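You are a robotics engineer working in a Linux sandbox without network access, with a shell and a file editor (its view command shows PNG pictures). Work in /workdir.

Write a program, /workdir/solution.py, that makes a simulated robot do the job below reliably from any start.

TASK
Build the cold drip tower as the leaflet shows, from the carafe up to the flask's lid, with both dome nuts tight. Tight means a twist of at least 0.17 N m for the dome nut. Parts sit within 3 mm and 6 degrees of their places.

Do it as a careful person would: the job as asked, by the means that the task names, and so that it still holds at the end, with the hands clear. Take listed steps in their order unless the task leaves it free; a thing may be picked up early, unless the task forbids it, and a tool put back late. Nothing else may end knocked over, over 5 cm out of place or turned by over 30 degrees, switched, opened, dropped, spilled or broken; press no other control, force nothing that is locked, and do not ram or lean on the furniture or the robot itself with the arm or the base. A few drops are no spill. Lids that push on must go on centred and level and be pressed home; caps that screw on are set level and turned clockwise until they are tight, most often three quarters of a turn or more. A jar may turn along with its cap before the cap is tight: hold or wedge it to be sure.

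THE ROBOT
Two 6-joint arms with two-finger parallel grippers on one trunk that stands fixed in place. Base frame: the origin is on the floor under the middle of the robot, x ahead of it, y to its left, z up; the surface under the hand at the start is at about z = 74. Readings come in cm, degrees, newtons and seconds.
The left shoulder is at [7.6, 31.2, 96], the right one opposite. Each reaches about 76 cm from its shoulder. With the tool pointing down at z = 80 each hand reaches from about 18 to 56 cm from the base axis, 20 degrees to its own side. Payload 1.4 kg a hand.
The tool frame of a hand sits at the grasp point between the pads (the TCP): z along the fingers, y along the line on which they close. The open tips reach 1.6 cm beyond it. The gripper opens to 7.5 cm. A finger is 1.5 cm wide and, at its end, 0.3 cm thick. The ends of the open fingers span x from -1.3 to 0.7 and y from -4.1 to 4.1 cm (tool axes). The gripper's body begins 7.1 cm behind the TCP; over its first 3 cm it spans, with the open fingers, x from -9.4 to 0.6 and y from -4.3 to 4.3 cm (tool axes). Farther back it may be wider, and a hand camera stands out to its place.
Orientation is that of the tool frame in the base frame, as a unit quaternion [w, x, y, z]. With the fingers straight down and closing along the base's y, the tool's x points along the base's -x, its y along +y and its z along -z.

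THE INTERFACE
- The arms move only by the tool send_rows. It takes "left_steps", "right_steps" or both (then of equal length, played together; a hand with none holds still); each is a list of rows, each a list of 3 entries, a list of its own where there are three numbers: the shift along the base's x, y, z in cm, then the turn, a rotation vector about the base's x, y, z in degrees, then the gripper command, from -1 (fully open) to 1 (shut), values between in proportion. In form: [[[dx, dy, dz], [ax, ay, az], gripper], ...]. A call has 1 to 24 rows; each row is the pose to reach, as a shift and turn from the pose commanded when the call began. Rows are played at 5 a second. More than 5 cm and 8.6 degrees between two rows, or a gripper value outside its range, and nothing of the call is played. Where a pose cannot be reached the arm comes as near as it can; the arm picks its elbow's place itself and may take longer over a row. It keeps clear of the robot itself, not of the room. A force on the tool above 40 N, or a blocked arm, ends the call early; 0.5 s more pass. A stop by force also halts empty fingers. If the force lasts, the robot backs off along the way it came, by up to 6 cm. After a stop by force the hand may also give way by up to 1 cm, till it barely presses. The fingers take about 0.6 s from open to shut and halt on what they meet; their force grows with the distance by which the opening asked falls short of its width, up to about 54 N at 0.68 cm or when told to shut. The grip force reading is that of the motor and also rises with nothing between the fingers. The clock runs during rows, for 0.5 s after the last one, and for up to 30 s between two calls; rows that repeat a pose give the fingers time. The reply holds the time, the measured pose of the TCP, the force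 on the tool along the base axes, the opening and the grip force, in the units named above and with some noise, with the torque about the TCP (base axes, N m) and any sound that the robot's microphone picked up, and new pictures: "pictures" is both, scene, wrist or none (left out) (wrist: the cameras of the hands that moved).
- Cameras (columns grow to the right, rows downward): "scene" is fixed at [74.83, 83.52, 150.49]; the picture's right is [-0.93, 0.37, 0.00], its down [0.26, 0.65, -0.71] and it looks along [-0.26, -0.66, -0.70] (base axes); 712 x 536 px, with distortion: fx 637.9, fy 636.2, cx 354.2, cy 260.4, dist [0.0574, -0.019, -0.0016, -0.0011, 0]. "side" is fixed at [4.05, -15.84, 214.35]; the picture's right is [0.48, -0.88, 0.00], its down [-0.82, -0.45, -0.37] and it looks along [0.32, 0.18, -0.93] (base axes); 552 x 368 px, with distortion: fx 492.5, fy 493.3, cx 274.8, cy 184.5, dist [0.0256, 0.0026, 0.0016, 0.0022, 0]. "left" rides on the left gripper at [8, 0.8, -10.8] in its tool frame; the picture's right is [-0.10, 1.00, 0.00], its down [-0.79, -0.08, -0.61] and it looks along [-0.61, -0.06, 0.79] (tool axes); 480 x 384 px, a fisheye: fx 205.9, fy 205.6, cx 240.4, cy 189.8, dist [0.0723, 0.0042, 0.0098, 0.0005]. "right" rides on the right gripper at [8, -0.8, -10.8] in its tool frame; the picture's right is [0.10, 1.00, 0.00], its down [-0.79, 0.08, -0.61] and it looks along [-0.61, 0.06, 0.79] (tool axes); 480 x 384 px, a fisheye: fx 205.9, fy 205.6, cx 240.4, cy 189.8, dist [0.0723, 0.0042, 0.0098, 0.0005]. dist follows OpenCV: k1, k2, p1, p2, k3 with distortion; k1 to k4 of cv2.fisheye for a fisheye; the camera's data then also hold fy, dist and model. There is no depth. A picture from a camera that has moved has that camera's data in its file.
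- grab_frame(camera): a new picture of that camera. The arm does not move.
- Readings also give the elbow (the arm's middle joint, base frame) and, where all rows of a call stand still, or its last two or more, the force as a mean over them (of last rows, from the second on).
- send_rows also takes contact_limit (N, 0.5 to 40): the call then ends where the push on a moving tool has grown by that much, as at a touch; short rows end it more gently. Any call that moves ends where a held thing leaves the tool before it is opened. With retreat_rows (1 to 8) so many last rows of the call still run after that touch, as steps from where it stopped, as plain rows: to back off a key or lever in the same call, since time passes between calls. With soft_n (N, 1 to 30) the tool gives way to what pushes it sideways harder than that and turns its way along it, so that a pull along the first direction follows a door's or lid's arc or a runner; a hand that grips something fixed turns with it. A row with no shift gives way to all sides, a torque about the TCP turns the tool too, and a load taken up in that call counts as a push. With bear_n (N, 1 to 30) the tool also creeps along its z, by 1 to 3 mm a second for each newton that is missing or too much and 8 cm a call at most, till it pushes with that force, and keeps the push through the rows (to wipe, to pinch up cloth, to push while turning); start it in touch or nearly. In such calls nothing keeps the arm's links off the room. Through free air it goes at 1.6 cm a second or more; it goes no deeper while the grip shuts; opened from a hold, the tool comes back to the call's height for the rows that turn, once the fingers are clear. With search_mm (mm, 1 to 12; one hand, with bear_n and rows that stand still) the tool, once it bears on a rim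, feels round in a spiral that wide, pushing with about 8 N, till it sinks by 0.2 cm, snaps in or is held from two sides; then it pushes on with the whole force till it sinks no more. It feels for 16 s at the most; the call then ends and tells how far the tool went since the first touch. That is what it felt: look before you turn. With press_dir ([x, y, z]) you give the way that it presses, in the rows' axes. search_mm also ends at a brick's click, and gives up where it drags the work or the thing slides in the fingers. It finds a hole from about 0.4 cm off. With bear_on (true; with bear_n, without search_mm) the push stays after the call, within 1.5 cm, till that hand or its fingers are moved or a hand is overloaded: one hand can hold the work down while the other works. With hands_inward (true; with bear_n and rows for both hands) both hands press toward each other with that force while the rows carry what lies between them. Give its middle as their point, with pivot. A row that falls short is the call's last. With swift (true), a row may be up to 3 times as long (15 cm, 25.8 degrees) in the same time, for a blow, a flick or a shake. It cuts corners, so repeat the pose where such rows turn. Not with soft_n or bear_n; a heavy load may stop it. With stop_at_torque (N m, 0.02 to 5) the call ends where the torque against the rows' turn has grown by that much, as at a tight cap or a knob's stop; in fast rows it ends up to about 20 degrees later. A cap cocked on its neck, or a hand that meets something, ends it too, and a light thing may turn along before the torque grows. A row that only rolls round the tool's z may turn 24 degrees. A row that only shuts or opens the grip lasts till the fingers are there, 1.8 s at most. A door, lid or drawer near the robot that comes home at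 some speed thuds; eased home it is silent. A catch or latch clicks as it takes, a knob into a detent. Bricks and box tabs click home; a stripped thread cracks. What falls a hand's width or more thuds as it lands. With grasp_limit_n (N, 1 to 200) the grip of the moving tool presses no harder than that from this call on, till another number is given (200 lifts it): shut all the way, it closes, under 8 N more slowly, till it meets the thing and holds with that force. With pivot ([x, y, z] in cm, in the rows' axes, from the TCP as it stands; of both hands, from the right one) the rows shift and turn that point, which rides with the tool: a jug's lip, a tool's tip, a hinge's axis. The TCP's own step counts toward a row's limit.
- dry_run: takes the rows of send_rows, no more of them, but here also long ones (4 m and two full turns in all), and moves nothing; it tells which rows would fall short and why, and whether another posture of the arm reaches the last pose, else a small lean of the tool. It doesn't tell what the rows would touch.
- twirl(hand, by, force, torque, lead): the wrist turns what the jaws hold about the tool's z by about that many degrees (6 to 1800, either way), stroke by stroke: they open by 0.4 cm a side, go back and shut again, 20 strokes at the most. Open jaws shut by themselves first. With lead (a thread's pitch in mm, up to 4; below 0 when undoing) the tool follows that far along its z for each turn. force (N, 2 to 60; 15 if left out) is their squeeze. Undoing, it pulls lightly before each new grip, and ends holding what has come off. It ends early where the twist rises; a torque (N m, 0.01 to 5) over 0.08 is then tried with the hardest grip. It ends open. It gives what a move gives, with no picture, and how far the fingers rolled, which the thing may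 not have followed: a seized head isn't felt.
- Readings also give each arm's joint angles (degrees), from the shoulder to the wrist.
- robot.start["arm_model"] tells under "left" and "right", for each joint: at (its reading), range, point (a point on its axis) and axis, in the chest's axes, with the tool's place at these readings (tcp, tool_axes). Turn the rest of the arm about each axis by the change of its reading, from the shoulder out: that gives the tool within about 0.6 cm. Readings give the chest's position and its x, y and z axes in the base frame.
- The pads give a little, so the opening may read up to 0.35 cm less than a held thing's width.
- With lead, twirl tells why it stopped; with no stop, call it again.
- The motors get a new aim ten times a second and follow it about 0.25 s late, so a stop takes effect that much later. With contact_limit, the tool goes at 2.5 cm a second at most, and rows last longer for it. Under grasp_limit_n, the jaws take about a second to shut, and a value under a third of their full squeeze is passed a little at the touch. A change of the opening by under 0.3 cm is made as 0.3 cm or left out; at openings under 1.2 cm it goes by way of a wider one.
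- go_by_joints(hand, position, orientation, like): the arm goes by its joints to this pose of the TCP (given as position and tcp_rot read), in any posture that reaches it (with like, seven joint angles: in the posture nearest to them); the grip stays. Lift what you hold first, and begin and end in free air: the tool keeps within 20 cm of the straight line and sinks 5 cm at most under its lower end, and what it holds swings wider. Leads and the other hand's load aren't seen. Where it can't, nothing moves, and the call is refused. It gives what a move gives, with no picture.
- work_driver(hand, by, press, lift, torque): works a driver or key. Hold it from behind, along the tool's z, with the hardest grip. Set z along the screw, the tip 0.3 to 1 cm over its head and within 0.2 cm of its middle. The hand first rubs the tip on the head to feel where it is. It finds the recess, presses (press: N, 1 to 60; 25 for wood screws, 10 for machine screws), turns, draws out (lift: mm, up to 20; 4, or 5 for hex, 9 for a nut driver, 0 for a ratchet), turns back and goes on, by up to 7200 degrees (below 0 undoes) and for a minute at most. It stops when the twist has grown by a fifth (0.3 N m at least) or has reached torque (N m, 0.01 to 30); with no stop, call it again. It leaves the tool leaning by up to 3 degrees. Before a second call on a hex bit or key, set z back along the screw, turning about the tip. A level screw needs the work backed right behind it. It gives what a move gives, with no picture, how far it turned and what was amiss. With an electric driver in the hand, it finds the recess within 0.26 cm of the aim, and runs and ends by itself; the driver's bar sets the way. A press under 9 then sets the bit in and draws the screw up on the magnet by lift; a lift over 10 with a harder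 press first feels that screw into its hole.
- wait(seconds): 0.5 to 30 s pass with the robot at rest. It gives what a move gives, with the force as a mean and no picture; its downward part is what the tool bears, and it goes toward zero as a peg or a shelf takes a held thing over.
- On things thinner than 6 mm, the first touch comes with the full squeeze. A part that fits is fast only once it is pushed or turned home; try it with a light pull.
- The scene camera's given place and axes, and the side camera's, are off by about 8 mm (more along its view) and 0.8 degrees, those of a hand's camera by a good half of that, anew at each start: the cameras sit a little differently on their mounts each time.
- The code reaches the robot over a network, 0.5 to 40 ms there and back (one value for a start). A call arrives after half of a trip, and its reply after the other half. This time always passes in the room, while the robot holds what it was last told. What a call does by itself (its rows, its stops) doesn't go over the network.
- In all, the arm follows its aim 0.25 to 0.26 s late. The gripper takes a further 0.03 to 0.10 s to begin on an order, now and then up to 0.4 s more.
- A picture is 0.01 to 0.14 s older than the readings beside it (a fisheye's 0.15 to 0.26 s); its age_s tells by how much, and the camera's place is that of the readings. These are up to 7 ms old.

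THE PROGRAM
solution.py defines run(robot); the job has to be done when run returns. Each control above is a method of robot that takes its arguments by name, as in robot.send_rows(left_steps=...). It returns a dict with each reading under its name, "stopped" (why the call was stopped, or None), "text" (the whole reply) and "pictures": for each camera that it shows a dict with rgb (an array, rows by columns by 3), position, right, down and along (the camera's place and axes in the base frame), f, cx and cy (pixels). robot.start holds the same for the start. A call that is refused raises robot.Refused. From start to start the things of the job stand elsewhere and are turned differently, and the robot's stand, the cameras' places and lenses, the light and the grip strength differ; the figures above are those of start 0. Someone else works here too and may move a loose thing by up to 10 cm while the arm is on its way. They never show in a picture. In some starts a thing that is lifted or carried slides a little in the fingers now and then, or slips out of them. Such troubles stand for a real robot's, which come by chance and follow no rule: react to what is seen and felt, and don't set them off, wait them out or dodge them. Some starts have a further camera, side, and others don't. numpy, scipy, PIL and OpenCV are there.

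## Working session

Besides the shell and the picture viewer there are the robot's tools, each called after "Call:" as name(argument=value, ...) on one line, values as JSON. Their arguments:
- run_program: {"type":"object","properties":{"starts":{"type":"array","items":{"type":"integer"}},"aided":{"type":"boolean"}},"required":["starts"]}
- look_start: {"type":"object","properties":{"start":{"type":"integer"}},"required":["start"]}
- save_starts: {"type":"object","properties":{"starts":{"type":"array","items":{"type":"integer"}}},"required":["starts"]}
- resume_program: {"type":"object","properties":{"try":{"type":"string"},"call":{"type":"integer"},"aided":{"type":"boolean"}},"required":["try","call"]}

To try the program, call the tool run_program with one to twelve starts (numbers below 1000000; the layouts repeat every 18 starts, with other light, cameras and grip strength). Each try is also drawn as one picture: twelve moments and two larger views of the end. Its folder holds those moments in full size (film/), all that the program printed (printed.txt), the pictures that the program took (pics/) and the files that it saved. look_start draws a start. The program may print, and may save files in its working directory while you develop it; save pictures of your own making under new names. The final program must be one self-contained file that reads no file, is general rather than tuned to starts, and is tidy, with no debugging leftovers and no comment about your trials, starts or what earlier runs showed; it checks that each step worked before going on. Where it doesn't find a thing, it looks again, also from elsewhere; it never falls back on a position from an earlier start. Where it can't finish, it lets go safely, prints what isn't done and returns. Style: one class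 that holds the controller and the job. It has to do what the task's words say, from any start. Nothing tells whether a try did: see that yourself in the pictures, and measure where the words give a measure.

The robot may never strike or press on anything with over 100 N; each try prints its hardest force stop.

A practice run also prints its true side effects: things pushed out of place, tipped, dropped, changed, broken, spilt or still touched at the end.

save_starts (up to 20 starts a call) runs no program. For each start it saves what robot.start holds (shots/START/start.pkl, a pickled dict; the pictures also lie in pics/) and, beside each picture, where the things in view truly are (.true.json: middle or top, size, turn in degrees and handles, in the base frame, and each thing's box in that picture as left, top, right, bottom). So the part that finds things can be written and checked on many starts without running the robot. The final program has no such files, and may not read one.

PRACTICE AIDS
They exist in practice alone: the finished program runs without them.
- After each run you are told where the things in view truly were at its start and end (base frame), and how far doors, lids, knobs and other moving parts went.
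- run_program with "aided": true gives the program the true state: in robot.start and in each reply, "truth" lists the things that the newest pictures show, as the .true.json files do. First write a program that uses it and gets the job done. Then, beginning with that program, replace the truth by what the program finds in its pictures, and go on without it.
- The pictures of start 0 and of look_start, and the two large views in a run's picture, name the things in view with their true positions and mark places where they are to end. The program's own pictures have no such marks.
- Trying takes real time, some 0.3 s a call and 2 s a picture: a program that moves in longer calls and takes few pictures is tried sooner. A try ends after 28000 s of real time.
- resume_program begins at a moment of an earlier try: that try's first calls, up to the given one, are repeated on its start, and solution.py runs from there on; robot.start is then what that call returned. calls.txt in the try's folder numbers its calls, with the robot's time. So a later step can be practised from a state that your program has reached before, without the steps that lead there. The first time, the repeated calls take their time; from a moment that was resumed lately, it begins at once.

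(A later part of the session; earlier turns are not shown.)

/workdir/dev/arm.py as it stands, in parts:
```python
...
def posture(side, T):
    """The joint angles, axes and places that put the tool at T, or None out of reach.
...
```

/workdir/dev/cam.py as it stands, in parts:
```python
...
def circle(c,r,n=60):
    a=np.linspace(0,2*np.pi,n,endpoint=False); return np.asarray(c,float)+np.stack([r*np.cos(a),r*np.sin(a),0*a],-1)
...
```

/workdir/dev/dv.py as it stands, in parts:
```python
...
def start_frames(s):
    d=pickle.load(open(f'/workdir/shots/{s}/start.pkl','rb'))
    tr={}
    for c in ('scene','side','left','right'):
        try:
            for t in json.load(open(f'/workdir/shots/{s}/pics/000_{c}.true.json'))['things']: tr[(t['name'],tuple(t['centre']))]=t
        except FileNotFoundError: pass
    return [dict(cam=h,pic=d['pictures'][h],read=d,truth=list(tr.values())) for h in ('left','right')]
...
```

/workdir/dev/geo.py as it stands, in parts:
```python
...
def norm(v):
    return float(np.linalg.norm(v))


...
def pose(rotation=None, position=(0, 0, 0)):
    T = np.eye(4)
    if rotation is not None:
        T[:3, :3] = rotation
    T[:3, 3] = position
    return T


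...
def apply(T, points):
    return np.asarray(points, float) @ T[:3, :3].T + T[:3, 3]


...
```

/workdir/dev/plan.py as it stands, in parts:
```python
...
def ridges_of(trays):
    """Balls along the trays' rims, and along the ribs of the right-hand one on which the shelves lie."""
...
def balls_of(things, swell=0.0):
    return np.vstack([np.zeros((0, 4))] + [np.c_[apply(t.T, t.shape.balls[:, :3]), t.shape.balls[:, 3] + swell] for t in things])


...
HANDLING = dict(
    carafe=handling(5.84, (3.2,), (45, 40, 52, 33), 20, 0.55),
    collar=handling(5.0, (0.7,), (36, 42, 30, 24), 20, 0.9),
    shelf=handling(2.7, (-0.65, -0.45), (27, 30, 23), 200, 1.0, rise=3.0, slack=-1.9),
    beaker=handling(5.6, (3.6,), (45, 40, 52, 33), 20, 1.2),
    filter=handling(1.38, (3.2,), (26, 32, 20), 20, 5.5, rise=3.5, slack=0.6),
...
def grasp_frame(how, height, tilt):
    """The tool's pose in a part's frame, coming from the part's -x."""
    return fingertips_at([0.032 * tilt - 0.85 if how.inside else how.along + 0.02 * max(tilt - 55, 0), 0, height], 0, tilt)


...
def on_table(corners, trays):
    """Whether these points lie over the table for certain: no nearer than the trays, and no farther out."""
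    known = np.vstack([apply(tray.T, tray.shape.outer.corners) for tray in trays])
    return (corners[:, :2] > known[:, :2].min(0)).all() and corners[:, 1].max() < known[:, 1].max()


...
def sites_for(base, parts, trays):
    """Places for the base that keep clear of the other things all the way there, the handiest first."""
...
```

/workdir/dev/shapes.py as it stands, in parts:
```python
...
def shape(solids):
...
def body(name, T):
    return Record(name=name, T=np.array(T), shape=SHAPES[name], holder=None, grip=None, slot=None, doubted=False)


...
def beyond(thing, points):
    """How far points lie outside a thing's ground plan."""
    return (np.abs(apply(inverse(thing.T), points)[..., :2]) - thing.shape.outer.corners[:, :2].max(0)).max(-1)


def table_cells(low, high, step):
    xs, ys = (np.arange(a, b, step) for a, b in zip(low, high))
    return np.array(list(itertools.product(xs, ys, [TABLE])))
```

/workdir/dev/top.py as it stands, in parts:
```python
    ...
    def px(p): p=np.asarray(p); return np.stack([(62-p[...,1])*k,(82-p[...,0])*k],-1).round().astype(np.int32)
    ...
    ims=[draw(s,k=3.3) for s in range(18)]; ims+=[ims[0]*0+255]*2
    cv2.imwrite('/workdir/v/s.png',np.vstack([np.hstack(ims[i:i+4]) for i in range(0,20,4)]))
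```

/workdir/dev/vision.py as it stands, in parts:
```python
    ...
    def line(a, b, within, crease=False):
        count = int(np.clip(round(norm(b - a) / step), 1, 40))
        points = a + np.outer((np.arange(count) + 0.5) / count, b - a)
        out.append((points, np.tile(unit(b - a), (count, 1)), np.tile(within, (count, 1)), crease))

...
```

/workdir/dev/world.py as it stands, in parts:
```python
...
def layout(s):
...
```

```bash
cd /workdir; cat dev/vision.py
```

```text
from geo import *
from shapes import *

# ---------------------------------------------------------------- pictures

EDGE_NOISE, EDGE_BIAS, EDGES_THAT_COUNT = 0.7, 0.2, 50


def camera_pose(picture):
    u, _, vt = np.linalg.svd(np.array([picture['right'], picture['down'], picture['along']], float).T)
    return pose(u @ vt, picture['position'])


def make_view(picture, eye, cast):
    """A hand camera's picture with its log brightness and chroma; eye is the camera's pose."""
    rgb = picture['rgb'].astype(np.float32)
    log = np.log(cv2.GaussianBlur(rgb, (0, 0), 0.7) + 6)
    tone = np.dstack([np.log(rgb.mean(2) + 12), log[..., 0] - log[..., 1] - cast[0], log[..., 2] - log[..., 1] - cast[1]])
    return Record(rgb=rgb, tone=tone.astype(np.float32), eye=eye, f=np.array([picture['f'], picture['fy']]),
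                  c=np.array([picture['cx'], picture['cy']]), k=np.asarray(picture['dist'], float))


def pixels(view, points):
    q = (points - view.eye[:3, 3]) @ view.eye[:3, :3]
    r = np.hypot(q[..., 0], q[..., 1]) + 1e-9
    t = np.arctan2(r, q[..., 2])
    bent = t * np.polyval(np.r_[view.k[::-1], 1.0], t * t)
    return q[..., :2] * (bent / r)[..., None] * view.f + view.c


def sample(image, uv):
    uv = np.asarray(uv, np.float32)
    return cv2.remap(image, uv[..., 0], uv[..., 1], cv2.INTER_LINEAR, borderMode=cv2.BORDER_REPLICATE)


def in_picture(view, uv, border=3):
    u, v = uv[..., 0], uv[..., 1]
    height, width = view.rgb.shape[:2]
    inside = (u > border) & (u < width - 1 - border) & (v > border) & (v < height - 1 - border)
    return inside & (np.hypot(u - view.c[0], v - view.c[1]) < 1.12 * view.f[0])


def table_chroma(view):
    """The chroma of the bare table, which is the brighter part of the area ahead."""
    uv = pixels(view, np.array(list(itertools.product(range(32, 72, 2), range(-16, 36, 2), [TABLE]))))
    tone = sample(view.tone, uv[in_picture(view, uv)][None])[0]
    return np.median(tone[tone[:, 0] > np.median(tone[:, 0]), 1:], 0)


def crosses(solid, eye, ends):
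    """Which of the segments from the eye to the ends pass through a solid."""
    ray = ends - eye
    if solid.kind == 'hull':
        rate, depth = ray @ solid.planes[:, :3].T, solid.planes[:, :3] @ eye + solid.planes[:, 3]
        t = -depth / np.where(np.abs(rate) < 1e-9, 1e-9, rate)
        entering = rate < -1e-9
        return np.maximum(np.where(entering, t, 0).max(1), 0) < np.minimum(np.where(entering, 1, t).min(1), 1)
    dz = np.where(np.abs(ray[:, 2]) < 1e-9, 1e-9, ray[:, 2])
    ta, tb = (solid.z0 - eye[2]) / dz, (solid.z1 - eye[2]) / dz
    lo, hi = np.maximum(np.minimum(ta, tb), 0), np.minimum(np.maximum(ta, tb), 1)
    slope = (solid.r1 - solid.r0) / (solid.z1 - solid.z0)
    r, dr, e = solid.r0 + slope * (eye[2] - solid.z0), slope * dz, eye[:2] - solid.at
    a, b, c = (ray[:, :2] ** 2).sum(1) - dr * dr, ray[:, :2] @ e - r * dr, e @ e - r * r
    a = np.where(np.abs(a) < 1e-9, 1e-9, a)
    if solid.kind == 'band':
        root = np.sqrt(np.maximum(b * b - a * c, 0))
        t = np.stack([-b - root, -b + root]) / a
        return (root > 0) & ((t > lo) & (t < hi)).any(0)
    t = np.stack([lo, hi, np.clip(-b / a, lo, np.maximum(lo, hi))])
    return (lo < hi) & ((a * t * t + 2 * b * t + c).min(0) < 0)


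def hidden(eye, points, things, glass=False):
    """Which of the points the things hide from the eye, or else which of them lie behind their glass."""
    rays = unit(points - eye)
    ends, blocked = points - 0.12 * rays, np.zeros(len(points), bool)
    for thing in things:
        offset = middle_of(thing) - eye
        along = np.clip(rays @ offset, 0, np.linalg.norm(points - eye, axis=1))
        if not (np.linalg.norm(offset - along[:, None] * rays, axis=1) < thing.shape.size).any():
            continue
        back = inverse(thing.T)
        local_eye, local_ends = apply(back, eye), apply(back, ends)
        for solid in thing.shape.solids:
            if solid.colour == 'glass' if glass else solid.opaque:
                blocked |= crosses(solid, local_eye, local_ends)
    return blocked


def solid_edges(solid, eye, step):
    """Candidate edges of a solid in its own frame: points, tangents, points within the material, and which are creases."""
    out = []

    def ring(r, z, within, crease):
        count = int(np.clip(2 * np.pi * r / step, 12, 72))
        a = (np.arange(count) + 0.5) * 2 * np.pi / count + np.arctan2(*(eye[:2] - solid.at)[::-1])
        radial, centre = np.stack([np.cos(a), np.sin(a), 0 * a], 1), np.append(solid.at, 0)
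        tangents = radial[:, [1, 0, 2]] * [-1, 1, 0]
        out.append((centre + z * UP + r * radial, tangents, centre + within[1] * UP + within[0] * radial, crease))

    def line(a, b, within, crease=False):
        count = int(np.clip(round(norm(b - a) / step), 1, 40))
        points = a + np.outer((np.arange(count) + 0.5) / count, b - a)
        out.append((points, np.tile(unit(b - a), (count, 1)), np.tile(within, (count, 1)), crease))

    if solid.kind == 'hull':
        for a, b, upper in solid.lines:
            line(a, b, np.append(solid.middle[:2], a[2] - 0.01) if upper else solid.middle, upper and eye[2] > a[2] + 2)
    elif solid.kind == 'bore':
        ring(solid.r0, solid.z0, (solid.r0 + 0.2, solid.z0), True)
    else:
        e = eye[:2] - solid.at
        steepness = (eye[2] - solid.z1) / (norm(e) + 1e-9) if solid.flat else 0
        if solid.kind == 'band':
            for z in (solid.z0, solid.z1):
                ring(solid.r0, z, (solid.r0, solid.middle[2]), True)
        else:
            ring(solid.r1, solid.z1, (0, solid.z1 if steepness > 0.35 else solid.middle[2]), steepness > 0.35)
            if steepness < 0.9:
                ring(solid.r0, solid.z0, (0, solid.middle[2]), False)
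        cosine = (solid.r0 + (solid.r1 - solid.r0) * (eye[2] - solid.z0) / (solid.z1 - solid.z0)) / (norm(e) + 1e-9)
        if abs(cosine) < 0.95 and steepness < 0.9:
            for sign in (-1, 1):
                radial = toward(heading(e) + sign * np.degrees(np.arccos(cosine)))
                line(np.append(solid.at, solid.z0) + solid.r0 * radial, np.append(solid.at, solid.z1) + solid.r1 * radial, solid.middle)
    points, tangents, within = (np.vstack([o[i] for o in out]) for i in range(3))
    return points, tangents, within, np.concatenate([np.full(len(o[0]), o[3]) for o in out])


def outline_of(view, thing, spacing=3.0):
    """A thing's contours and creases in its own frame, with tangents, outward directions, colours and weights."""
    eye = apply(inverse(thing.T), view.eye[:3, 3])
    found = []
    for solid in thing.shape.solids:
        step = spacing * solid.spacing * max(norm(solid.middle - eye), 8.0) / view.f[0]
        points, tangents, within, crease = solid_edges(solid, eye, step)
        outward = unit(np.cross(points - eye, tangents))
        outward *= np.where(((within - points) * outward).sum(1) > 0, -1, 1)[:, None]
        beside = eye + 3 * (points - eye + outward * np.linalg.norm(points - eye, axis=1)[:, None] * 0.5 / view.f[0])
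        keep = np.ones(len(points), bool)
        for other in thing.shape.solids:
            if other.kind in ('cone', 'hull') and other.colour == solid.colour:
                keep &= ~crosses(other, eye, beside)
        keep |= crease
        found.append((points[keep], tangents[keep], outward[keep], np.tile(COLOURS[solid.colour], (keep.sum(), 1)),
                      np.full(keep.sum(), 0.2 if solid.colour == 'glass' else 1.0)))
    return [np.concatenate(column) for column in zip(*found)]


def project(view, T, outline):
    """An outline at pose T as edges in the picture, with their normals and their motion per cm."""
    points, tangents, outward = apply(T, outline[0]), outline[1] @ T[:3, :3].T, outline[2] @ T[:3, :3].T
    uv = pixels(view, points)
    rate = (pixels(view, points[:, None] + 0.01 * np.eye(3)) - uv[:, None]).transpose(0, 2, 1) * 100
    normal = unit(np.einsum('nij,nj->ni', rate, tangents)[:, ::-1] * [1, -1])
    normal *= np.sign(np.einsum('ni,nij,nj->n', normal, rate, outward))[:, None]
    return Record(points=points, uv=uv, normal=normal, rate=rate, colours=outline[3], weights=outline[4])


def seen_outline(view, thing, others, spacing=3.0):
    outline = outline_of(view, thing, spacing)
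    points = apply(thing.T, outline[0])
    keep = in_picture(view, pixels(view, points))
    keep[keep] = ~hidden(view.eye[:3, 3], points[keep], [thing, *others])
    outline[4][hidden(view.eye[:3, 3], points, others, glass=True)] *= 0.2
    return [column[keep] for column in outline]


def twist_rate(edges, origin):
    """How the edges move in the picture per unit of twist about the origin."""
    return np.concatenate([edges.rate, np.radians(np.cross((edges.points - origin)[:, None, :], edges.rate))], -1)


def likeness(tone, colours):
    """How well tones fit materials."""
    miss = ((tone[..., 1:] - colours[..., :2]) / colours[..., 2:4]) ** 2
    light = np.maximum(np.maximum(colours[..., 4] - tone[..., 0], tone[..., 0] - colours[..., 5]), 0) / 0.3
    return 1 / (1 + (0.25 * (miss[..., 0] + miss[..., 1]) + light * light) ** 2)


def edge_score(view, inside, outside, colours):
    inner, outer = sample(view.tone, inside), sample(view.tone, outside)
    step = (inner - outer) ** 2
    contrast = step[..., 0] + 5 * (step[..., 1] + step[..., 2])
    return contrast / (contrast + 0.04) * (0.15 + 0.85 * likeness(inner, colours)) * (1 - 0.4 * likeness(outer, colours))


def search(view, edges, rate, count=1500):
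    """The mix of the rate's columns, each about one at the most, that lays the edges best on the picture."""
    pick = np.linspace(0, len(edges.uv) - 1, min(len(edges.uv), 140)).astype(int)
    uv, normal, colours, weights, rate = (a[pick].astype(np.float32) for a in (edges.uv, edges.normal, edges.colours, edges.weights, rate))
    width = float(np.sqrt((rate ** 2).sum((1, 2)).mean()))
    random = np.random.default_rng(0)
    best = np.zeros((1, 6), np.float32)
    for scale, keep in ((1.15, 30), (0.4, 12), (0.16, 5), (0.06, 1)):
        trials = np.repeat(best, count // len(best), 0)
        trials = np.vstack([best, trials + scale * random.standard_normal(trials.shape)]).astype(np.float32)
        moved = uv + (trials @ rate.reshape(-1, 6).T).reshape(len(trials), -1, 2)
        reach = normal * float(np.clip(0.25 * width * scale, 1.3, 3.5))
        score = edge_score(view, moved - reach, moved + reach, colours)
        score = (score * in_picture(view, moved)) @ weights / weights.sum() - 0.003 * (trials ** 2).sum(1)
        best = trials[np.argsort(-score)[:keep]]
        count = max(count // 2, 200)
        if width * scale < 1.5:
            break
    return best[0]


def find_edges(view, edges, reach):
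    """How far along its normal the picture shows each edge, and how clearly."""
    steps = np.arange(-reach - 1, reach + 1.01, 0.5)
    line = edges.uv[:, None] + steps[:, None] * edges.normal[:, None]
    side = edges.normal[:, None, ::-1] * [0.8, -0.8]
    profile = (sample(view.rgb, line - side) + sample(view.rgb, line) + sample(view.rgb, line + side)) / 3
    slope = profile[:, 2:] - profile[:, :-2]
    grey = slope.mean(2, keepdims=True)
    slope = np.sqrt(grey[..., 0] ** 2 + 4 * ((slope - grey) ** 2).mean(2))
    strength = slope / (0.5 * profile[:, 1:-1].mean(2) + 25)
    middle = steps[2:-2]
    peak = (slope[:, 1:-1] >= slope[:, :-2]) & (slope[:, 1:-1] > slope[:, 2:])
    fits = 0.3 + 0.7 * likeness(sample(view.tone, line[:, 2:-2] - 1.5 * edges.normal[:, None]), edges.colours[:, None])
    clear = strength[:, 1:-1] ** 2 / (strength[:, 1:-1] ** 2 + 0.01) * fits * peak
    index = np.argmax(clear * np.exp(-0.5 * (middle / (0.8 * reach)) ** 2), 1)
    rows = np.arange(len(index))
    a, b, c = (slope[rows, index + i] for i in range(3))
    return middle[index] + 0.25 * np.clip((a - c) / np.minimum(a - 2 * b + c, -1e-6), -1, 1), clear[rows, index]


def fit(view, start, covariance, outline_at):
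    """Lays an outline on the picture, beginning at a pose whose twist has this covariance.

    Gives the pose, the share of the edges that were found, and the picture's evidence on the twist in information form;
    None where too little of the outline is in view."""
    outline = outline_at(start)
    if outline[4].sum() < 10:
        return None
    covariance = covariance + 1e-8 * np.eye(6)
    root = np.linalg.cholesky(covariance)
    edges = project(view, start, outline)
    twist = root @ search(view, edges, twist_rate(edges, start[:3, 3]) @ root)
    prior = np.zeros((7, 7))
    prior[:6, :6], prior[6, 6] = np.linalg.inv(covariance), EDGE_BIAS ** -2
    estimate = np.append(twist, 0.0)
    for reach, renew in ((3, True), (2.5, False), (2, True), (1.5, False)):
        T = twisted(start, estimate[:6])
        outline = outline_at(T) if renew else outline
        if outline[4].sum() < 10:
            return None
        edges = project(view, T, outline)
        offset, clear = find_edges(view, edges, reach)
        rows = np.c_[np.einsum('ni,nij->nj', edges.normal, twist_rate(edges, T[:3, 3])), np.ones(len(offset))]
        offset = offset + rows[:, :6] @ estimate[:6]
        for width in (reach, reach / 2, max(reach / 3, 0.7)):
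            weight = clear * np.sqrt(edges.weights) / (1 + ((offset - rows @ estimate) / width) ** 2) ** 2
            weight *= min(1.0, EDGES_THAT_COUNT / (weight.sum() + 1e-9)) / EDGE_NOISE ** 2
            information, evidence = (rows.T * weight) @ rows, (rows.T * weight) @ offset
            estimate = np.linalg.solve(information + prior, evidence)
    found = (np.abs(offset - rows @ estimate) < 0.8) * np.minimum(clear / 0.4, 1)
    link = information[:6, 6] / (information[6, 6] + prior[6, 6])
    tint = likeness(sample(view.tone, (edges.uv - 1.5 * edges.normal)[None])[0], edges.colours)
    return Record(T=twisted(start, estimate[:6]), count=edges.weights.sum(), share=np.average(found, weights=edges.weights),
                  tint=np.average(tint, weights=edges.weights),
                  information=information[:6, :6] - np.outer(link, information[6, :6]), evidence=evidence[:6] - link * evidence[6])


def fit_thing(view, thing, covariance, others, squash=np.eye(4)):
    def outline_at(T):
        points, *rest = seen_outline(view, Record(T=T @ squash, shape=thing.shape), others)
        return [apply(squash, points), *rest]

    return fit(view, thing.T, covariance, outline_at)


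def fit_mount(view, mount, gap):
    """Where the camera truly sits on the hand, from the outline of the fingers."""
    spread = lever(-mount[:3, 3]) @ np.diag([0.4, 0.4, 0.45, 0.3, 0.3, 0.3])
    result = fit(Record(**{**vars(view), 'eye': mount}), np.eye(4), spread @ spread.T, lambda T: finger_outline(gap))
    return inverse(result.T) @ mount


def covered(view, things):
    """A mask of the picture's border and of what these things fill in it."""
    grid = np.dstack(np.meshgrid(np.arange(view.rgb.shape[1]), np.arange(view.rgb.shape[0])))
    mask = (~in_picture(view, grid)).astype(np.uint8)
    for thing in things:
        for solid in thing.shape.solids:
            points = apply(thing.T, solid.skin)
            points = points[unit(points - view.eye[:3, 3]) @ view.eye[:3, 2] > 0.2]
            if solid.opaque and solid.kind != 'band' and len(points) > 3:
                cv2.fillConvexPoly(mask, cv2.convexHull(pixels(view, points).round().astype(np.int32)), 1)
    return mask


def scan(view, name, rests, cells, step, mask):
    """Tries a shape in each of these resting poses at each cell of the table. Gives the best distinct poses with their scores."""
    shape, foot, scored = SHAPES[name], view.eye[:3, 3] * [1, 1, 0], []
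    cells = cells[sample(mask, pixels(view, cells + UP)[None])[0] == 0] if shape.size < 8 else cells
    cells = cells[(unit(cells - view.eye[:3, 3]) @ view.eye[:3, 2] > 0.4) & (np.linalg.norm(cells - view.eye[:3, 3], axis=1) < 75)]
    if not len(cells):
        return []
    radial = unit((cells - foot) * [1, 1, 0])
    frames = np.stack([radial, np.cross(UP, radial), 0 * radial + UP], 1).astype(np.float32)
    distance = np.linalg.norm((cells - foot)[:, :2], axis=1)
    rings = (np.arctan2(distance, view.eye[2, 3] - TABLE) / 0.2).astype(int)
    for ring, rest in itertools.product(np.unique(rings), rests):
        chosen = np.flatnonzero(rings == ring)
        model = Record(T=shifted(rest, foot + [distance[chosen].mean(), 0, TABLE]), shape=shape)
        outline = outline_of(view, model)
        index = np.flatnonzero(~hidden(view.eye[:3, 3], apply(model.T, outline[0]), [model]) & (outline[4] > 0.5))
        points, _, outward, colours, _ = (column[index[np.linspace(0, len(index) - 1, 40).astype(int)]] for column in outline)
        inside, outside = (pixels(view, apply(rest, points + sign * 0.55 * step * outward) @ frames[chosen] + cells[chosen, None])
                           for sign in (-1, 1))
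        open_ = (sample(mask, inside) | sample(mask, outside)) == 0
        score = (edge_score(view, inside, outside, colours) * open_).sum(1) / (0.7 * open_.sum(1) + 12)
        scored += [(score[k], pose(frames[chosen[k]].T, cells[chosen[k]]) @ rest, rest) for k in np.argsort(-score)[:40]]
    best = []
    for score, T, rest in sorted(scored, key=lambda pair: -pair[0]):
        if all(norm(apply(T, shape.middle) - apply(other, shape.middle)) > 2.5 * step for _, other, _ in best):
            best.append((score, T, rest))
            if len(best) == 5:
                break
    return best
```

```bash
cd /workdir; cat dev/debug.py dev/site3.py dev/world.py dev/edit.py
```

```text
# dev wrapper: logs, saves frames and states; uses truth where a detector is missing
import sys,os,pickle,time,traceback,json
sys.path.insert(0,'/workdir/dev')
from job import *
import dv,world
np.set_printoptions(precision=2,suppress=True,linewidth=200)
class Counting:
    def __init__(s,robot,n=0): s.r=robot; s.n=n; s.start=robot.start; s.Refused=robot.Refused; s.last=None
    def __getattr__(s,k):
        def f(**kw):
            s.n+=1; s.last=getattr(s.r,k)(**kw); return s.last
        return f
KNOWN={'time','stopped','text','pictures','truth','chest position','chest axes'}
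class Dev(TowerBuilder):
    nframe=0; truth=None
    def say(s,*a): print(f'[{s.robot.n} {s.reply["time"]:.0f}s]',*a,file=open('log.txt','a'))
    def view(s,side):
        v=super().view(side); r=s.robot.last; s.truth=r.get('truth'); s.lastpic=r['pictures'][side]; s.lastview=v; return v
    def dump(s,tag):
        v=s.lastview; pic=dict(s.lastpic)
        rec=dict(cam=v.side,tag=tag,pic=pic,truth=s.truth,read={k:x for k,x in s.reply.items() if k not in('pictures','text','truth')},eye=s.tool(v.side)@s.mount[v.side],mount=s.mount[v.side],cast=s.cast[v.side],
                 things=[(t.name,t.T.copy(),t.holder) for t in s.things+s.trays],tools={h:s.tool(h) for h in SIDES},call=s.robot.n)
        pickle.dump(rec,open(f'f{s.nframe:03d}.pkl','wb')); s.nframe+=1
    def true_of(s,t):
        c=[x for x in s.truth or [] if dv.NAMES.get(x['name'])==t.name]
        m=apply(t.T,[0,0,t.shape.height/2])
        return min(c,key=lambda x:norm(m-x['centre'])) if c else None
    def off(s,t):
        x=s.true_of(t)
        if x is None: return ''
        return f'err{apply(t.T,[0,0,t.shape.height/2])-x["centre"]} lean {lean_of(t.T):.1f}/{x["tilt"]}'
    def sight(s,view,thing,window=None,**k):
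        import job
        keep=job.fit_thing; out=[]
        job.fit_thing=lambda *a:(out.append(keep(*a)),out[-1])[1]
        try: r=super().sight(view,thing,window,**k)
        finally: job.fit_thing=keep
        s.shares.append(f'{thing.name[:4]}{"*"*bool(thing.holder)}:'+('-' if not out or out[0] is None else f'{out[0].share:.2f}/{out[0].tint:.1f}/{out[0].count:.0f}')+{True:'',False:'!',None:'?'}[r])
        return r
    shares=[]
    def look(s,side,*things,**k):
        s.shares=[]; r=super().look(side,*things,**k)
        s.say(f'  f{s.nframe} look',side[0],' '.join(s.shares),s.off(things[-1]) if things else ''); s.dump('look'); r.dumped=1; s.moved(); return r
    def moved(s):
        known=vars(s).setdefault('seen_at',[])
        for x in s.truth or []:
            n=dv.NAMES.get(x['name']); c=[t for t in s.things if t.name==n]
            if c and not any(t.holder for t in c) and min(norm(apply(t.T,[0,0,t.shape.height/2])-x['centre']) for t in c)>2 and (n,x['centre']) not in known:
                known.append((n,x['centre'])); s.say('TRUTH elsewhere',n,x['centre'],'tilt',x['tilt'],'yaw',x['yaw'])
    def check_seat(s,side,thing,step):
        s.step=step
        try: return super().check_seat(side,thing,step)
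        finally: s.say('  check',s.shares[-1],s.off(thing)); s.dump('check'); s.report(side,thing,step.support)
    def inspect(s,side,thing,support):
        try: super().inspect(side,thing,support)
        finally: s.report(side,thing,support)
    def report(s,side,thing,support):
        a,b=s.true_of(thing),s.true_of(support)
        s.say('   miss',s.misfit(thing,place_of(s.step)),'true',None if not(a and b) else (np.array(a['centre'])-[0,0,a['size'][2]/2]-np.array(b['centre'])+[0,0,b['size'][2]/2]-s.step.support.T[:3,:3]@s.step.offset),a and a['tilt'],'F',s.reply[side+'_contact_force'],'lag',twist_between(s.reading(side),s.command[side])[:3],'gap',s.gap(side))
    def seat(s,side,thing,step): s.say('seat',thing.name); return super().seat(side,thing,step)
    def stand(s,thing,step): s.say('STAND',thing.name,step.support.T[:3,3]); return super().stand(thing,step)
    def pick(s,plan):
        thing=plan.thing; T=thing.T@plan.grasp; s.say('pick',thing.name,plan.side,'az %.0f tilt %.0f worst %.1f'%(azimuth_of(T),180-lean_of(T),plan.worst),thing.T[:3,3]); super().pick(plan)
        s.say(' gap',s.gap(plan.side),'grip moved',twist_between(inverse(plan.grasp),thing.grip))
    def note_stroke(s,side,nut,step,cut):
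        r=s.reply; x=s.true_of(nut)
        s.say('     stroke az %.0f'%azimuth_of(s.tool(side)),'tq',r[side+'_torque'],'F',r[side+'_contact_force'],'gap',s.gap(side),'grip',r[side+'_gripper_force'],'h %.2f'%s.height(nut,step),x and (x['centre'][2],x['yaw']))
    def note_carry(s,holds):
        if s.aided: s.truth=s.robot.grab_frame(camera='scene').get('truth')
        x=s.true_of(s.tower[0]); s.say(' carry',s.tower[0].T[:3,3],'%.0f'%heading(s.tower[0].T[:3,0]),x and (x['centre'],x['yaw'],x['tilt'],x['foot_top_z'][0]),*[(twist_between(s.tool(h),rod_pose(h,s.tower[0].T,holds[h])),s.reply[h+'_contact_force']) for h in SIDES])
    def note(s,trouble):
        s.say('TROUBLE',repr(trouble),' < '.join(f'{f.name}:{f.lineno}' for f in traceback.extract_tb(trouble.__traceback__)[::-1] if 'debug' not in f.filename))
        s.ntrouble=getattr(s,'ntrouble',0)+1; s.save(f't{s.ntrouble}')
    def press(s,side,T,force,lead): s.say('  press',force,'tilt %.0f'%(180-lean_of(T)),s.gap(side)); super().press(side,T,force,lead)
    def screw(s,*a):
        if s.skip_nuts: s.say('screw skipped'); a[2].offset[2]+=.65; return
        super().screw(*a); s.say('tight')
    skip_nuts=False
    def wiggle(s,*a): s.say('   wiggle',a[-2:]); super().wiggle(*a)
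    def let_go(s,side,thing): s.say('let go'); super().let_go(side,thing)
    def find_again(s,thing): s.say('FIND AGAIN',thing.name,thing.T[:3,3]); super().find_again(thing)
    def lose(s,side,thing): s.say('LOST',thing.name,thing.T[:3,3],'gap',s.gap(side)); super().lose(side,thing)
    def find_tower(s): s.say('FIND TOWER'); super().find_tower(); s.say(s.off(s.tower[0]))
    def take(s,reply):
        super().take(reply)
        for k,v in reply.items():
            if k not in KNOWN and not k.startswith(('left_','right_','stops so','stopped in','head pan')) and 'joints allow' not in k: s.say('REPLY',k,v)
    def play(s,paths,**o):
        c=super().play(paths,**o)
        if c: s.say('CUT',c)
        return c
    def save(s,tag=None):
        st={k:v for k,v in vars(s).items() if k not in('robot','reply','lastview','lastpic')}; st['old_reply']={k:x for k,x in s.reply.items() if k not in('pictures','truth')}
        pickle.dump((s.robot.n,st),open(f'state_{tag or len(s.tower)-1}.pkl','wb')); s.say('== saved',tag or len(s.tower)-1)
    def add_part(s,step): s.step=step; super().add_part(step); s.save()
    def move_base(s): super().move_base(); s.save()
    def survey(s):
        if not s.tower: super().survey(); s.save('survey')
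    def find(s,view,names,*a):
        n=len(s.P); s.shares=[]; super().find(view,names,*a)
        s.say(f'  f{s.nframe} find',view.side[0],names,' '.join(s.shares),' | '.join(f'{t.name} '+(s.off(t) if t.name!='tray' else f'{t.T[:2,3]} {heading(t.T[:3,0]):.0f}') for t in s.things+s.trays if t.slot.start>=n))
        if getattr(view,'dumped',0)==0: s.dump('find'); view.dumped=1
def run(robot,resume=None,action=None):
    R=Counting(robot); b=Dev(R)
    if resume:
        R.n,st=pickle.load(open(resume,'rb')); vars(b).update(st)
        for t in b.things+b.trays:
            t.shape=SHAPES[t.name]; t.doubted=getattr(t,'doubted',False)
            if hasattr(t,'how') and t.how.tilts==HANDLING[t.name].tilts: t.how=HANDLING[t.name]
    t=time.time(); b.aided='truth' in robot.start
    try: (action or Dev.build)(b)
    except Exception as e: traceback.print_exc(file=open('log.txt','a')); print(repr(e),'at part',len(b.tower)); b.save('end')
    if b.aided:
        T=robot.grab_frame(camera='scene').get('truth'); json.dump(T,open('final.json','w'))
    print('parts',len(b.tower)-1,'wall',round(time.time()-t),'cpu',round(time.process_time()))
def offline(path):
    n,st=pickle.load(open(path,'rb')); b=Dev.__new__(Dev); vars(b).update(st); b.reply=st.get('old_reply'); b.robot=Record(n=n)
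    for t in b.things+b.trays: t.shape=SHAPES[t.name]
    return b
from world import *
from multiprocessing import Pool
def sc(room,tr): 
    R=ridges_of(tr)
    return lambda balls: Record(balls=np.vstack([balls,R]),room=room,errors={h:np.zeros(18) for h in SHOULDERS})
def f(s):
    B,tr=layout(s); room=room_round(tr[1]); base=[b for b in B if b.name=='base'][0]; t=time.time(); parts=[b for b in B if b is not base]; S=sc(room,tr)
    out=f'{s:2d} {site_comfort(base.T,parts,S):4.2f} {base.T[:2,3]} {heading(base.T[:3,0]):.0f}'
    c=choose_site(base,parts,tr,S)
    if c: base.T=c[0]; out+=f' -> {site_comfort(base.T,parts,S):4.2f} {base.T[:2,3]} {heading(base.T[:3,0]):.0f} '
    out+=' %.0fs\n   '%(time.time()-t); tower=[base]; vac=[]
    while len(tower)<16:
        step=next_step(tower); c=[b for b in B if b.name==step.name and not among(b,tower)]
        def scene(b): return S(balls_of([o for o in B if o is not b]))
        sides=sides_for(step,scene(c[0])); P=[plan_transfer(grasps_on(b,[HANDLING[b.name]],sides,scene(b)),step,scene(b)) for b in c]; k=int(np.argmax([p.score for p in P])); p=P[k]; b=c[k]
        def show(p): return f'{p.side[0]}{180-lean_of(p.grasp):.0f}:{p.worst:.1f}' if p.worst>0 else '--'
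        out+=f' {step.name[:2]} {show(p)}'
        if p.worst<.7:
            r=plan_relay(grasps_on(b,makeshifts(b.name),SIDES,scene(b)),spots_for(b,[o for o in B if o is not b],tr,vac),sides,step,scene(b))
            out+=f' [RELAY {show(r)} {"END" if r.aside and r.how is SHELF_END else ""} {r.aside and r.aside.support.T[:2,3].round()}]'
        vac.append((b.name,b.T)); b.T=place_of(step); tower.append(b)
    return out+' %.0fs'%(time.time()-t)
if __name__=='__main__':
    with Pool(2) as P: print('\n'.join(P.map(f,list(map(int,sys.argv[1:])) or range(18),1)))
from dv import *
from plan import *
def layout(s):
    B=truth_bodies(start_frames(s)[0]['truth'])
    v=[b for b in B if b.name=='valve'][0]; f=[b for b in B if b.name=='filter'][0]
    def tray(b,off):
        R=yaw(wrap(heading(b.T[:3,0]),180) ); R=R if R[0,1]>0 else R@yaw(180)
        return body('tray',pose(R,(b.T[:3,3]+R@[0,off,0])*[1,1,0]+[0,0,74]))
    for b in B:
        if b.shape.round: b.T0=b.T.copy()
    tr=[tray([b for b in B if b.name=='filter'][0],0),tray(v,7.3)]; tr[0].T[:3,:3]=yaw(90)
    for b in B:
        if b.shape.round: b.T[:3,:3]=np.eye(3)
    return B,tr
def scene_of(B,room): return Record(balls=balls_of(B),room=room,errors={h:np.zeros(18) for h in SHOULDERS})
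SEQ=[('carafe',0,1.75),('collar',0,9.44),('shelf',0,13.5),('beaker',0,13.5),('filter',0,15.0),('dish',0,20.04),('spacer',1,14.7),('spacer',-1,14.7),('shelf',0,25.2),('nut',1,26.4),('nut',-1,26.4),('valve',0,24.23),('seal',0,26.77),('flask',0,26.27),('lid',0,35.12)]
def feas(s,baseT=None,show=True):
    B,tr=layout(s); room=room_round(tr[1]); base=[b for b in B if b.name=='base'][0]
    if baseT is not None: base.T=baseT
    done=[];out=[]
    for nm,x,z in SEQ:
        place=base.T@pose(None,[7.8*x,0,z]); entry=27.6-z if nm in('shelf','spacer','nut') else HANDLING[nm].entry
        c=[b for b in B if b.name==nm and not any(b is d for d in done)]
        P=[(plan_transfer(b,place,entry,scene_of([o for o in B if o is not b],room)),b) for b in c]
        p,b=max(P,key=lambda p:p[0].score); b.T=place; done.append(b)
        out.append((nm,getattr(p,'side','-')[0],getattr(p,'worst',-9),lean_of(p.grasp@pose(turn([180,0,0]))) if hasattr(p,'grasp') else 0))
    if show: print('%2d'%s,' '.join(f'{n[:3]}:{h}{t:.0f}{"*" if w<.9 else " "}{w:4.1f}' for n,h,w,t in out))
    return out
if __name__=='__main__':
    for s in range(18):
        t=time.time()
        try: feas(s)
        except Exception as e: print(s,repr(e))
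    print(time.time()-t)
def sub(path,pairs):
    s=open(path).read()
    for a,b in pairs:
        assert s.count(a)==1,(path,a,s.count(a))
        s=s.replace(a,b)
    open(path,'w').write(s)
def swap(path,start,end,new):
    s=open(path).read(); assert s.count(start)==1,(start,s.count(start)); i=s.index(start); j=s.index(end,i+1)
    open(path,'w').write(s[:i]+new+s[j:])
```

```bash
cd /workdir/dev; cat top.py; cat > site4.py <<'E'
from world import *
import matplotlib
E
python3 -c "import matplotlib" ; cat > site4.py <<'E'
from world import *
from site3 import sc
def draw(s):
    B,tr=layout(s); base=[b for b in B if b.name=='base'][0]; parts=[b for b in B if b is not base]
    im=np.full((480,480,3),255,np.uint8); px=lambda p:(int((50-p[1])*6),int((85-p[0])*6))
    for x in range(10,90,10): cv2.line(im,px((x,50)),px((x,-30)),(220,)*3); cv2.putText(im,str(x),px((x,50)),0,.35,(0,0,0))
    for y in range(-30,50,10): cv2.line(im,px((5,y)),px((85,y)),(220,)*3); cv2.putText(im,str(y),px((83,y)),0,.35,(0,0,0))
    for h in SIDES: cv2.circle(im,px(SHOULDERS[h]),int(51*6),(0,160,0))
    for b in B+tr:
        c=cv2.convexHull(np.array([px(p) for p in apply(b.T,b.shape.outer.corners)])); cv2.polylines(im,[c],True,(0,0,200) if b is base else (0,0,0))
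    for T in itertools.islice(sites_for(base,parts,tr),400): cv2.line(im,px(apply(T,[1,0,0])),px(apply(T,[-1,0,0])),(255,0,0))
    cv2.putText(im,str(s),(20,460),0,1,(0,0,0)); return im
L=[draw(int(s)) for s in sys.argv[1:]]
cv2.imwrite('/workdir/v/s.png',np.vstack([np.hstack(L[i:i+3]) for i in range(0,len(L),3)]))
E
OMP_NUM_THREADS=1 python3 site4.py 6 7 13 11 14 16
```

```text
from site1 import *
def draw(s,extra=(),k=4.2,B=None,tr=None):
    if B is None: B,tr=layout(s)
    im=np.full((int(70*k),int(120*k),3),255,np.uint8)
    def px(p): p=np.asarray(p); return np.stack([(62-p[...,1])*k,(82-p[...,0])*k],-1).round().astype(np.int32)
    for g in range(-50,61,10): cv2.line(im,tuple(px([10,g])),tuple(px([82,g])),(235,235,235) if g else (180,180,180))
    for g in range(20,81,10): cv2.line(im,tuple(px([g,-60])),tuple(px([g,62])),(235,235,235) if g!=40 else (180,180,180))
    for b,c in [(t,(0,160,0)) for t in tr]+[(b,(0,0,200) if b.name=='base' else (90,60,0)) for b in B]+[(b,(200,0,200)) for b in extra]:
        cv2.polylines(im,[cv2.convexHull(px(apply(b.T,b.shape.outer.corners)))],True,c,1,cv2.LINE_AA)
    cv2.putText(im,str(s),(4,16),0,.6,(0,0,0)); return im
if __name__=='__main__':
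    ims=[draw(s,k=3.3) for s in range(18)]; ims+=[ims[0]*0+255]*2
    cv2.imwrite('/workdir/v/s.png',np.vstack([np.hstack(ims[i:i+4]) for i in range(0,20,4)]))Traceback (most recent call last):
  File "<string>", line 1, in <module>
    import matplotlib
ModuleNotFoundError: No module named 'matplotlib'
```

View /workdir/v/s.png

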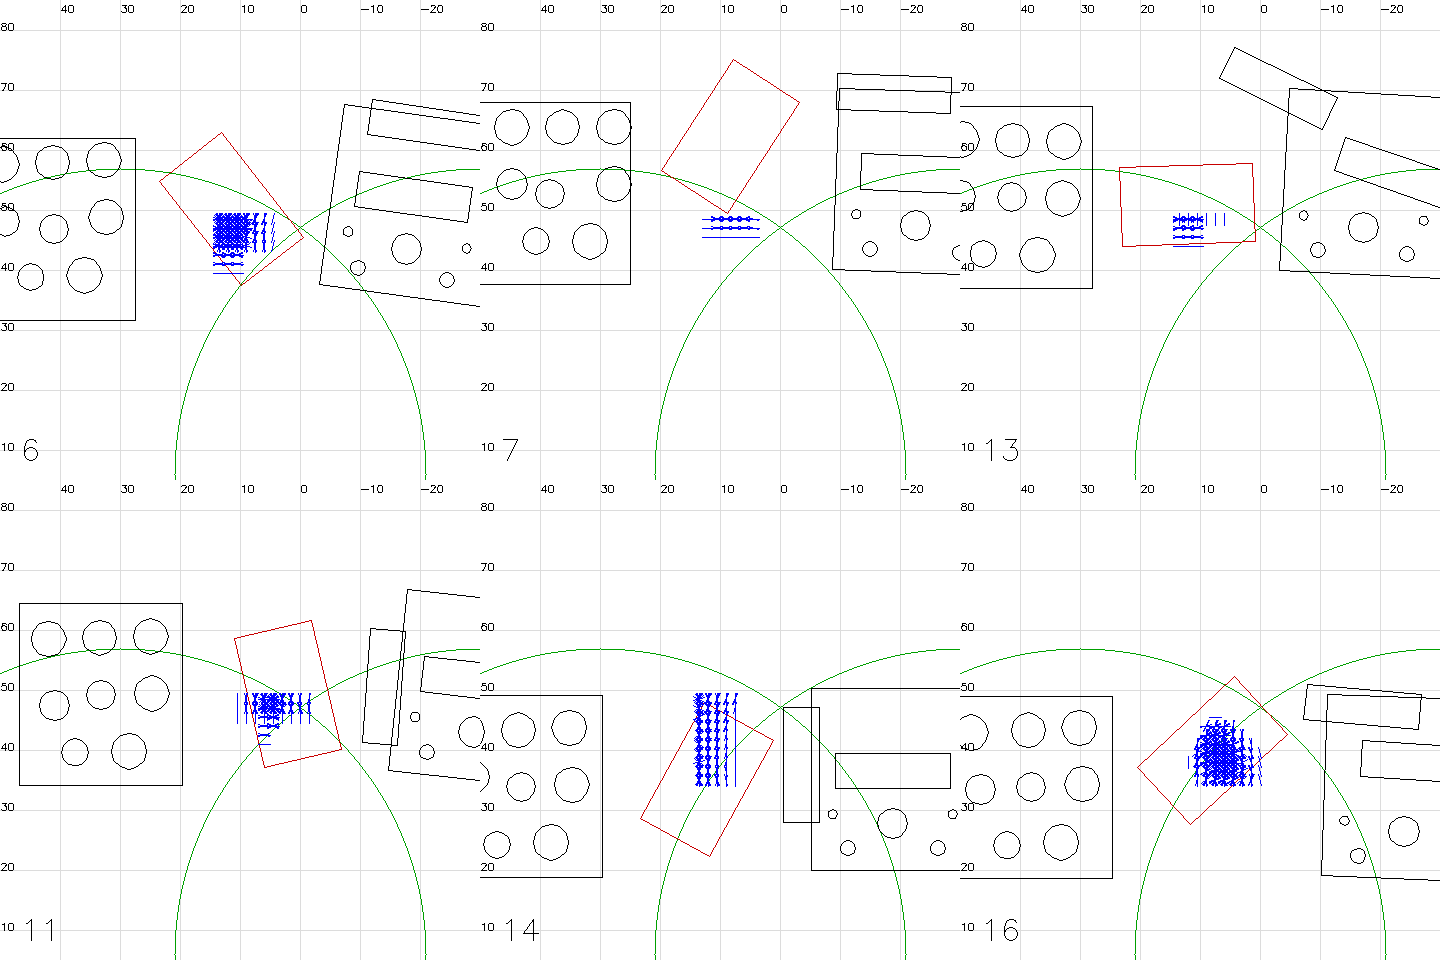

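```bash
cd /workdir/dev; cat > site5.py <<'E'
from world import *
from site3 import sc
print(start_frames(6)[0]['truth'][0].keys())
for x in start_frames(6)[0]['truth']:
    if 'base' in x['name']: print(x)
for s in (6,7,13,11,3,17,14):
    B,tr=layout(s); base=[b for b in B if b.name=='base'][0]; parts=[b for b in B if b is not base]
    pts=np.vstack([balls_of(parts)[:,:3],balls_of(tr)[:,:3],ridges_of(tr)[:,:3]]); out=[]
    for cell,a in itertools.product(table_cells((35,-8),(52,15),.75),range(-90,90,10)):
        T=pose(yaw(a),cell); d=norm((cell-SHOULDERS['right'])[:2])
        if d<56 and on_table(apply(T,base.shape.outer.corners)+[1,0,0],tr) and beyond(body('base',T),pts).min()>1: out.append((round(d,1),a,tuple(cell[:2])))
    out.sort(); best={}
    for d,a,c in out: best.setdefault(a,(d,c))
    print(s,[(a,float(d),tuple(map(float,c))) for a,(d,c) in list(best.items())[:9]])
for z in (99.2-.55,101.6,103.6):
  print(z,[(t,max(r for r in np.arange(40,65,.25) if (j:=posture('right',pose(None,SHOULDERS['right']*[1,1,0]+[r,0,z+.55])@grasp_frame(HANDLING['shelf'],-.55,t))) and j.margin>3)) for t in (23,27,30,33,36,40)])
E
OMP_NUM_THREADS=1 python3 site5.py
```

```text
dict_keys(['name', 'centre', 'size', 'yaw', 'tilt', 'foot_top_z', 'box'])
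{'name': 'drip tower base', 'centre': [50.1, 11.4, 87.8], 'size': [22.0, 13.0, 27.6], 'yaw': -142.0, 'tilt': 0, 'foot_top_z': [74.0, 101.6], 'box': [282, 149, 382, 324]}
6 [(0, 49.9, (41.75, 4.75)), (-90, 50.2, (37.25, 9.25)), (-10, 50.4, (43.25, 4.0)), (10, 51.5, (43.25, 5.5)), (-80, 51.6, (39.5, 9.25)), (80, 51.6, (39.5, 9.25)), (-20, 52.0, (44.0, 5.5)), (20, 53.0, (44.0, 7.0)), (70, 53.2, (41.0, 10.0))]
7 [(-90, 49.9, (43.25, 3.25)), (0, 50.7, (47.75, -1.25)), (80, 52.1, (45.5, 4.0)), (-80, 52.6, (45.5, 4.75)), (-10, 52.8, (49.25, 0.25)), (10, 52.8, (49.25, 0.25)), (-70, 53.7, (47.0, 4.75)), (-20, 53.7, (49.25, 1.75)), (70, 53.7, (47.0, 4.75))]
13 [(-90, 54.1, (43.25, 9.25)), (0, 54.3, (47.75, 4.75)), (-10, 55.4, (48.5, 5.5)), (-80, 55.7, (44.75, 10.0)), (80, 55.7, (44.75, 10.0)), (10, 55.9, (48.5, 6.25))]
11 [(-90, 46.2, (39.5, 1.75)), (0, 46.8, (44.0, -2.75)), (-80, 47.8, (41.75, 1.75)), (80, 48.3, (41.75, 2.5)), (-10, 48.4, (45.5, -2.0)), (10, 48.4, (45.5, -2.0)), (20, 48.9, (45.5, -1.25)), (-20, 49.8, (45.5, 0.25)), (-70, 49.9, (43.25, 3.25))]
3 [(-90, 46.9, (44.75, -3.5)), (0, 48.5, (49.25, -8.0)), (80, 48.6, (46.25, -2.75)), (-80, 49.0, (46.25, -2.0)), (-10, 50.2, (50.0, -5.75)), (10, 50.2, (50.0, -5.75)), (70, 50.3, (47.75, -2.0)), (-70, 50.7, (47.75, -1.25)), (-20, 51.6, (50.75, -4.25))]
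17 [(-90, 44.0, (43.25, -6.5)), (80, 46.0, (45.5, -6.5)), (-80, 46.3, (45.5, -5.75)), (0, 47.2, (47.75, -8.0)), (70, 47.6, (47.0, -5.75)), (-10, 47.9, (48.5, -8.0)), (10, 47.9, (48.5, -8.0)), (-70, 48.0, (47.0, -5.0)), (-20, 48.5, (49.25, -8.0))]
14 [(0, 47.0, (35.0, 7.0)), (10, 48.2, (35.0, 8.5)), (-10, 48.8, (35.0, 9.25)), (20, 49.4, (35.0, 10.0)), (-20, 50.0, (35.0, 10.75)), (-90, 50.6, (35.0, 11.5)), (-40, 51.2, (35.0, 12.25)), (-30, 51.2, (35.0, 12.25)), (30, 51.2, (35.0, 12.25))]
98.65 [(23, np.float64(49.5)), (27, np.float64(51.25)), (30, np.float64(52.75)), (33, np.float64(54.25)), (36, np.float64(55.75)), (40, np.float64(57.75))]
101.6 [(23, np.float64(47.25)), (27, np.float64(49.25)), (30, np.float64(50.75)), (33, np.float64(52.25)), (36, np.float64(53.75)), (40, np.float64(56.0))]
103.6 [(23, np.float64(45.5)), (27, np.float64(47.5)), (30, np.float64(49.25)), (33, np.float64(50.75)), (36, np.float64(52.25)), (40, np.float64(54.5))]
```

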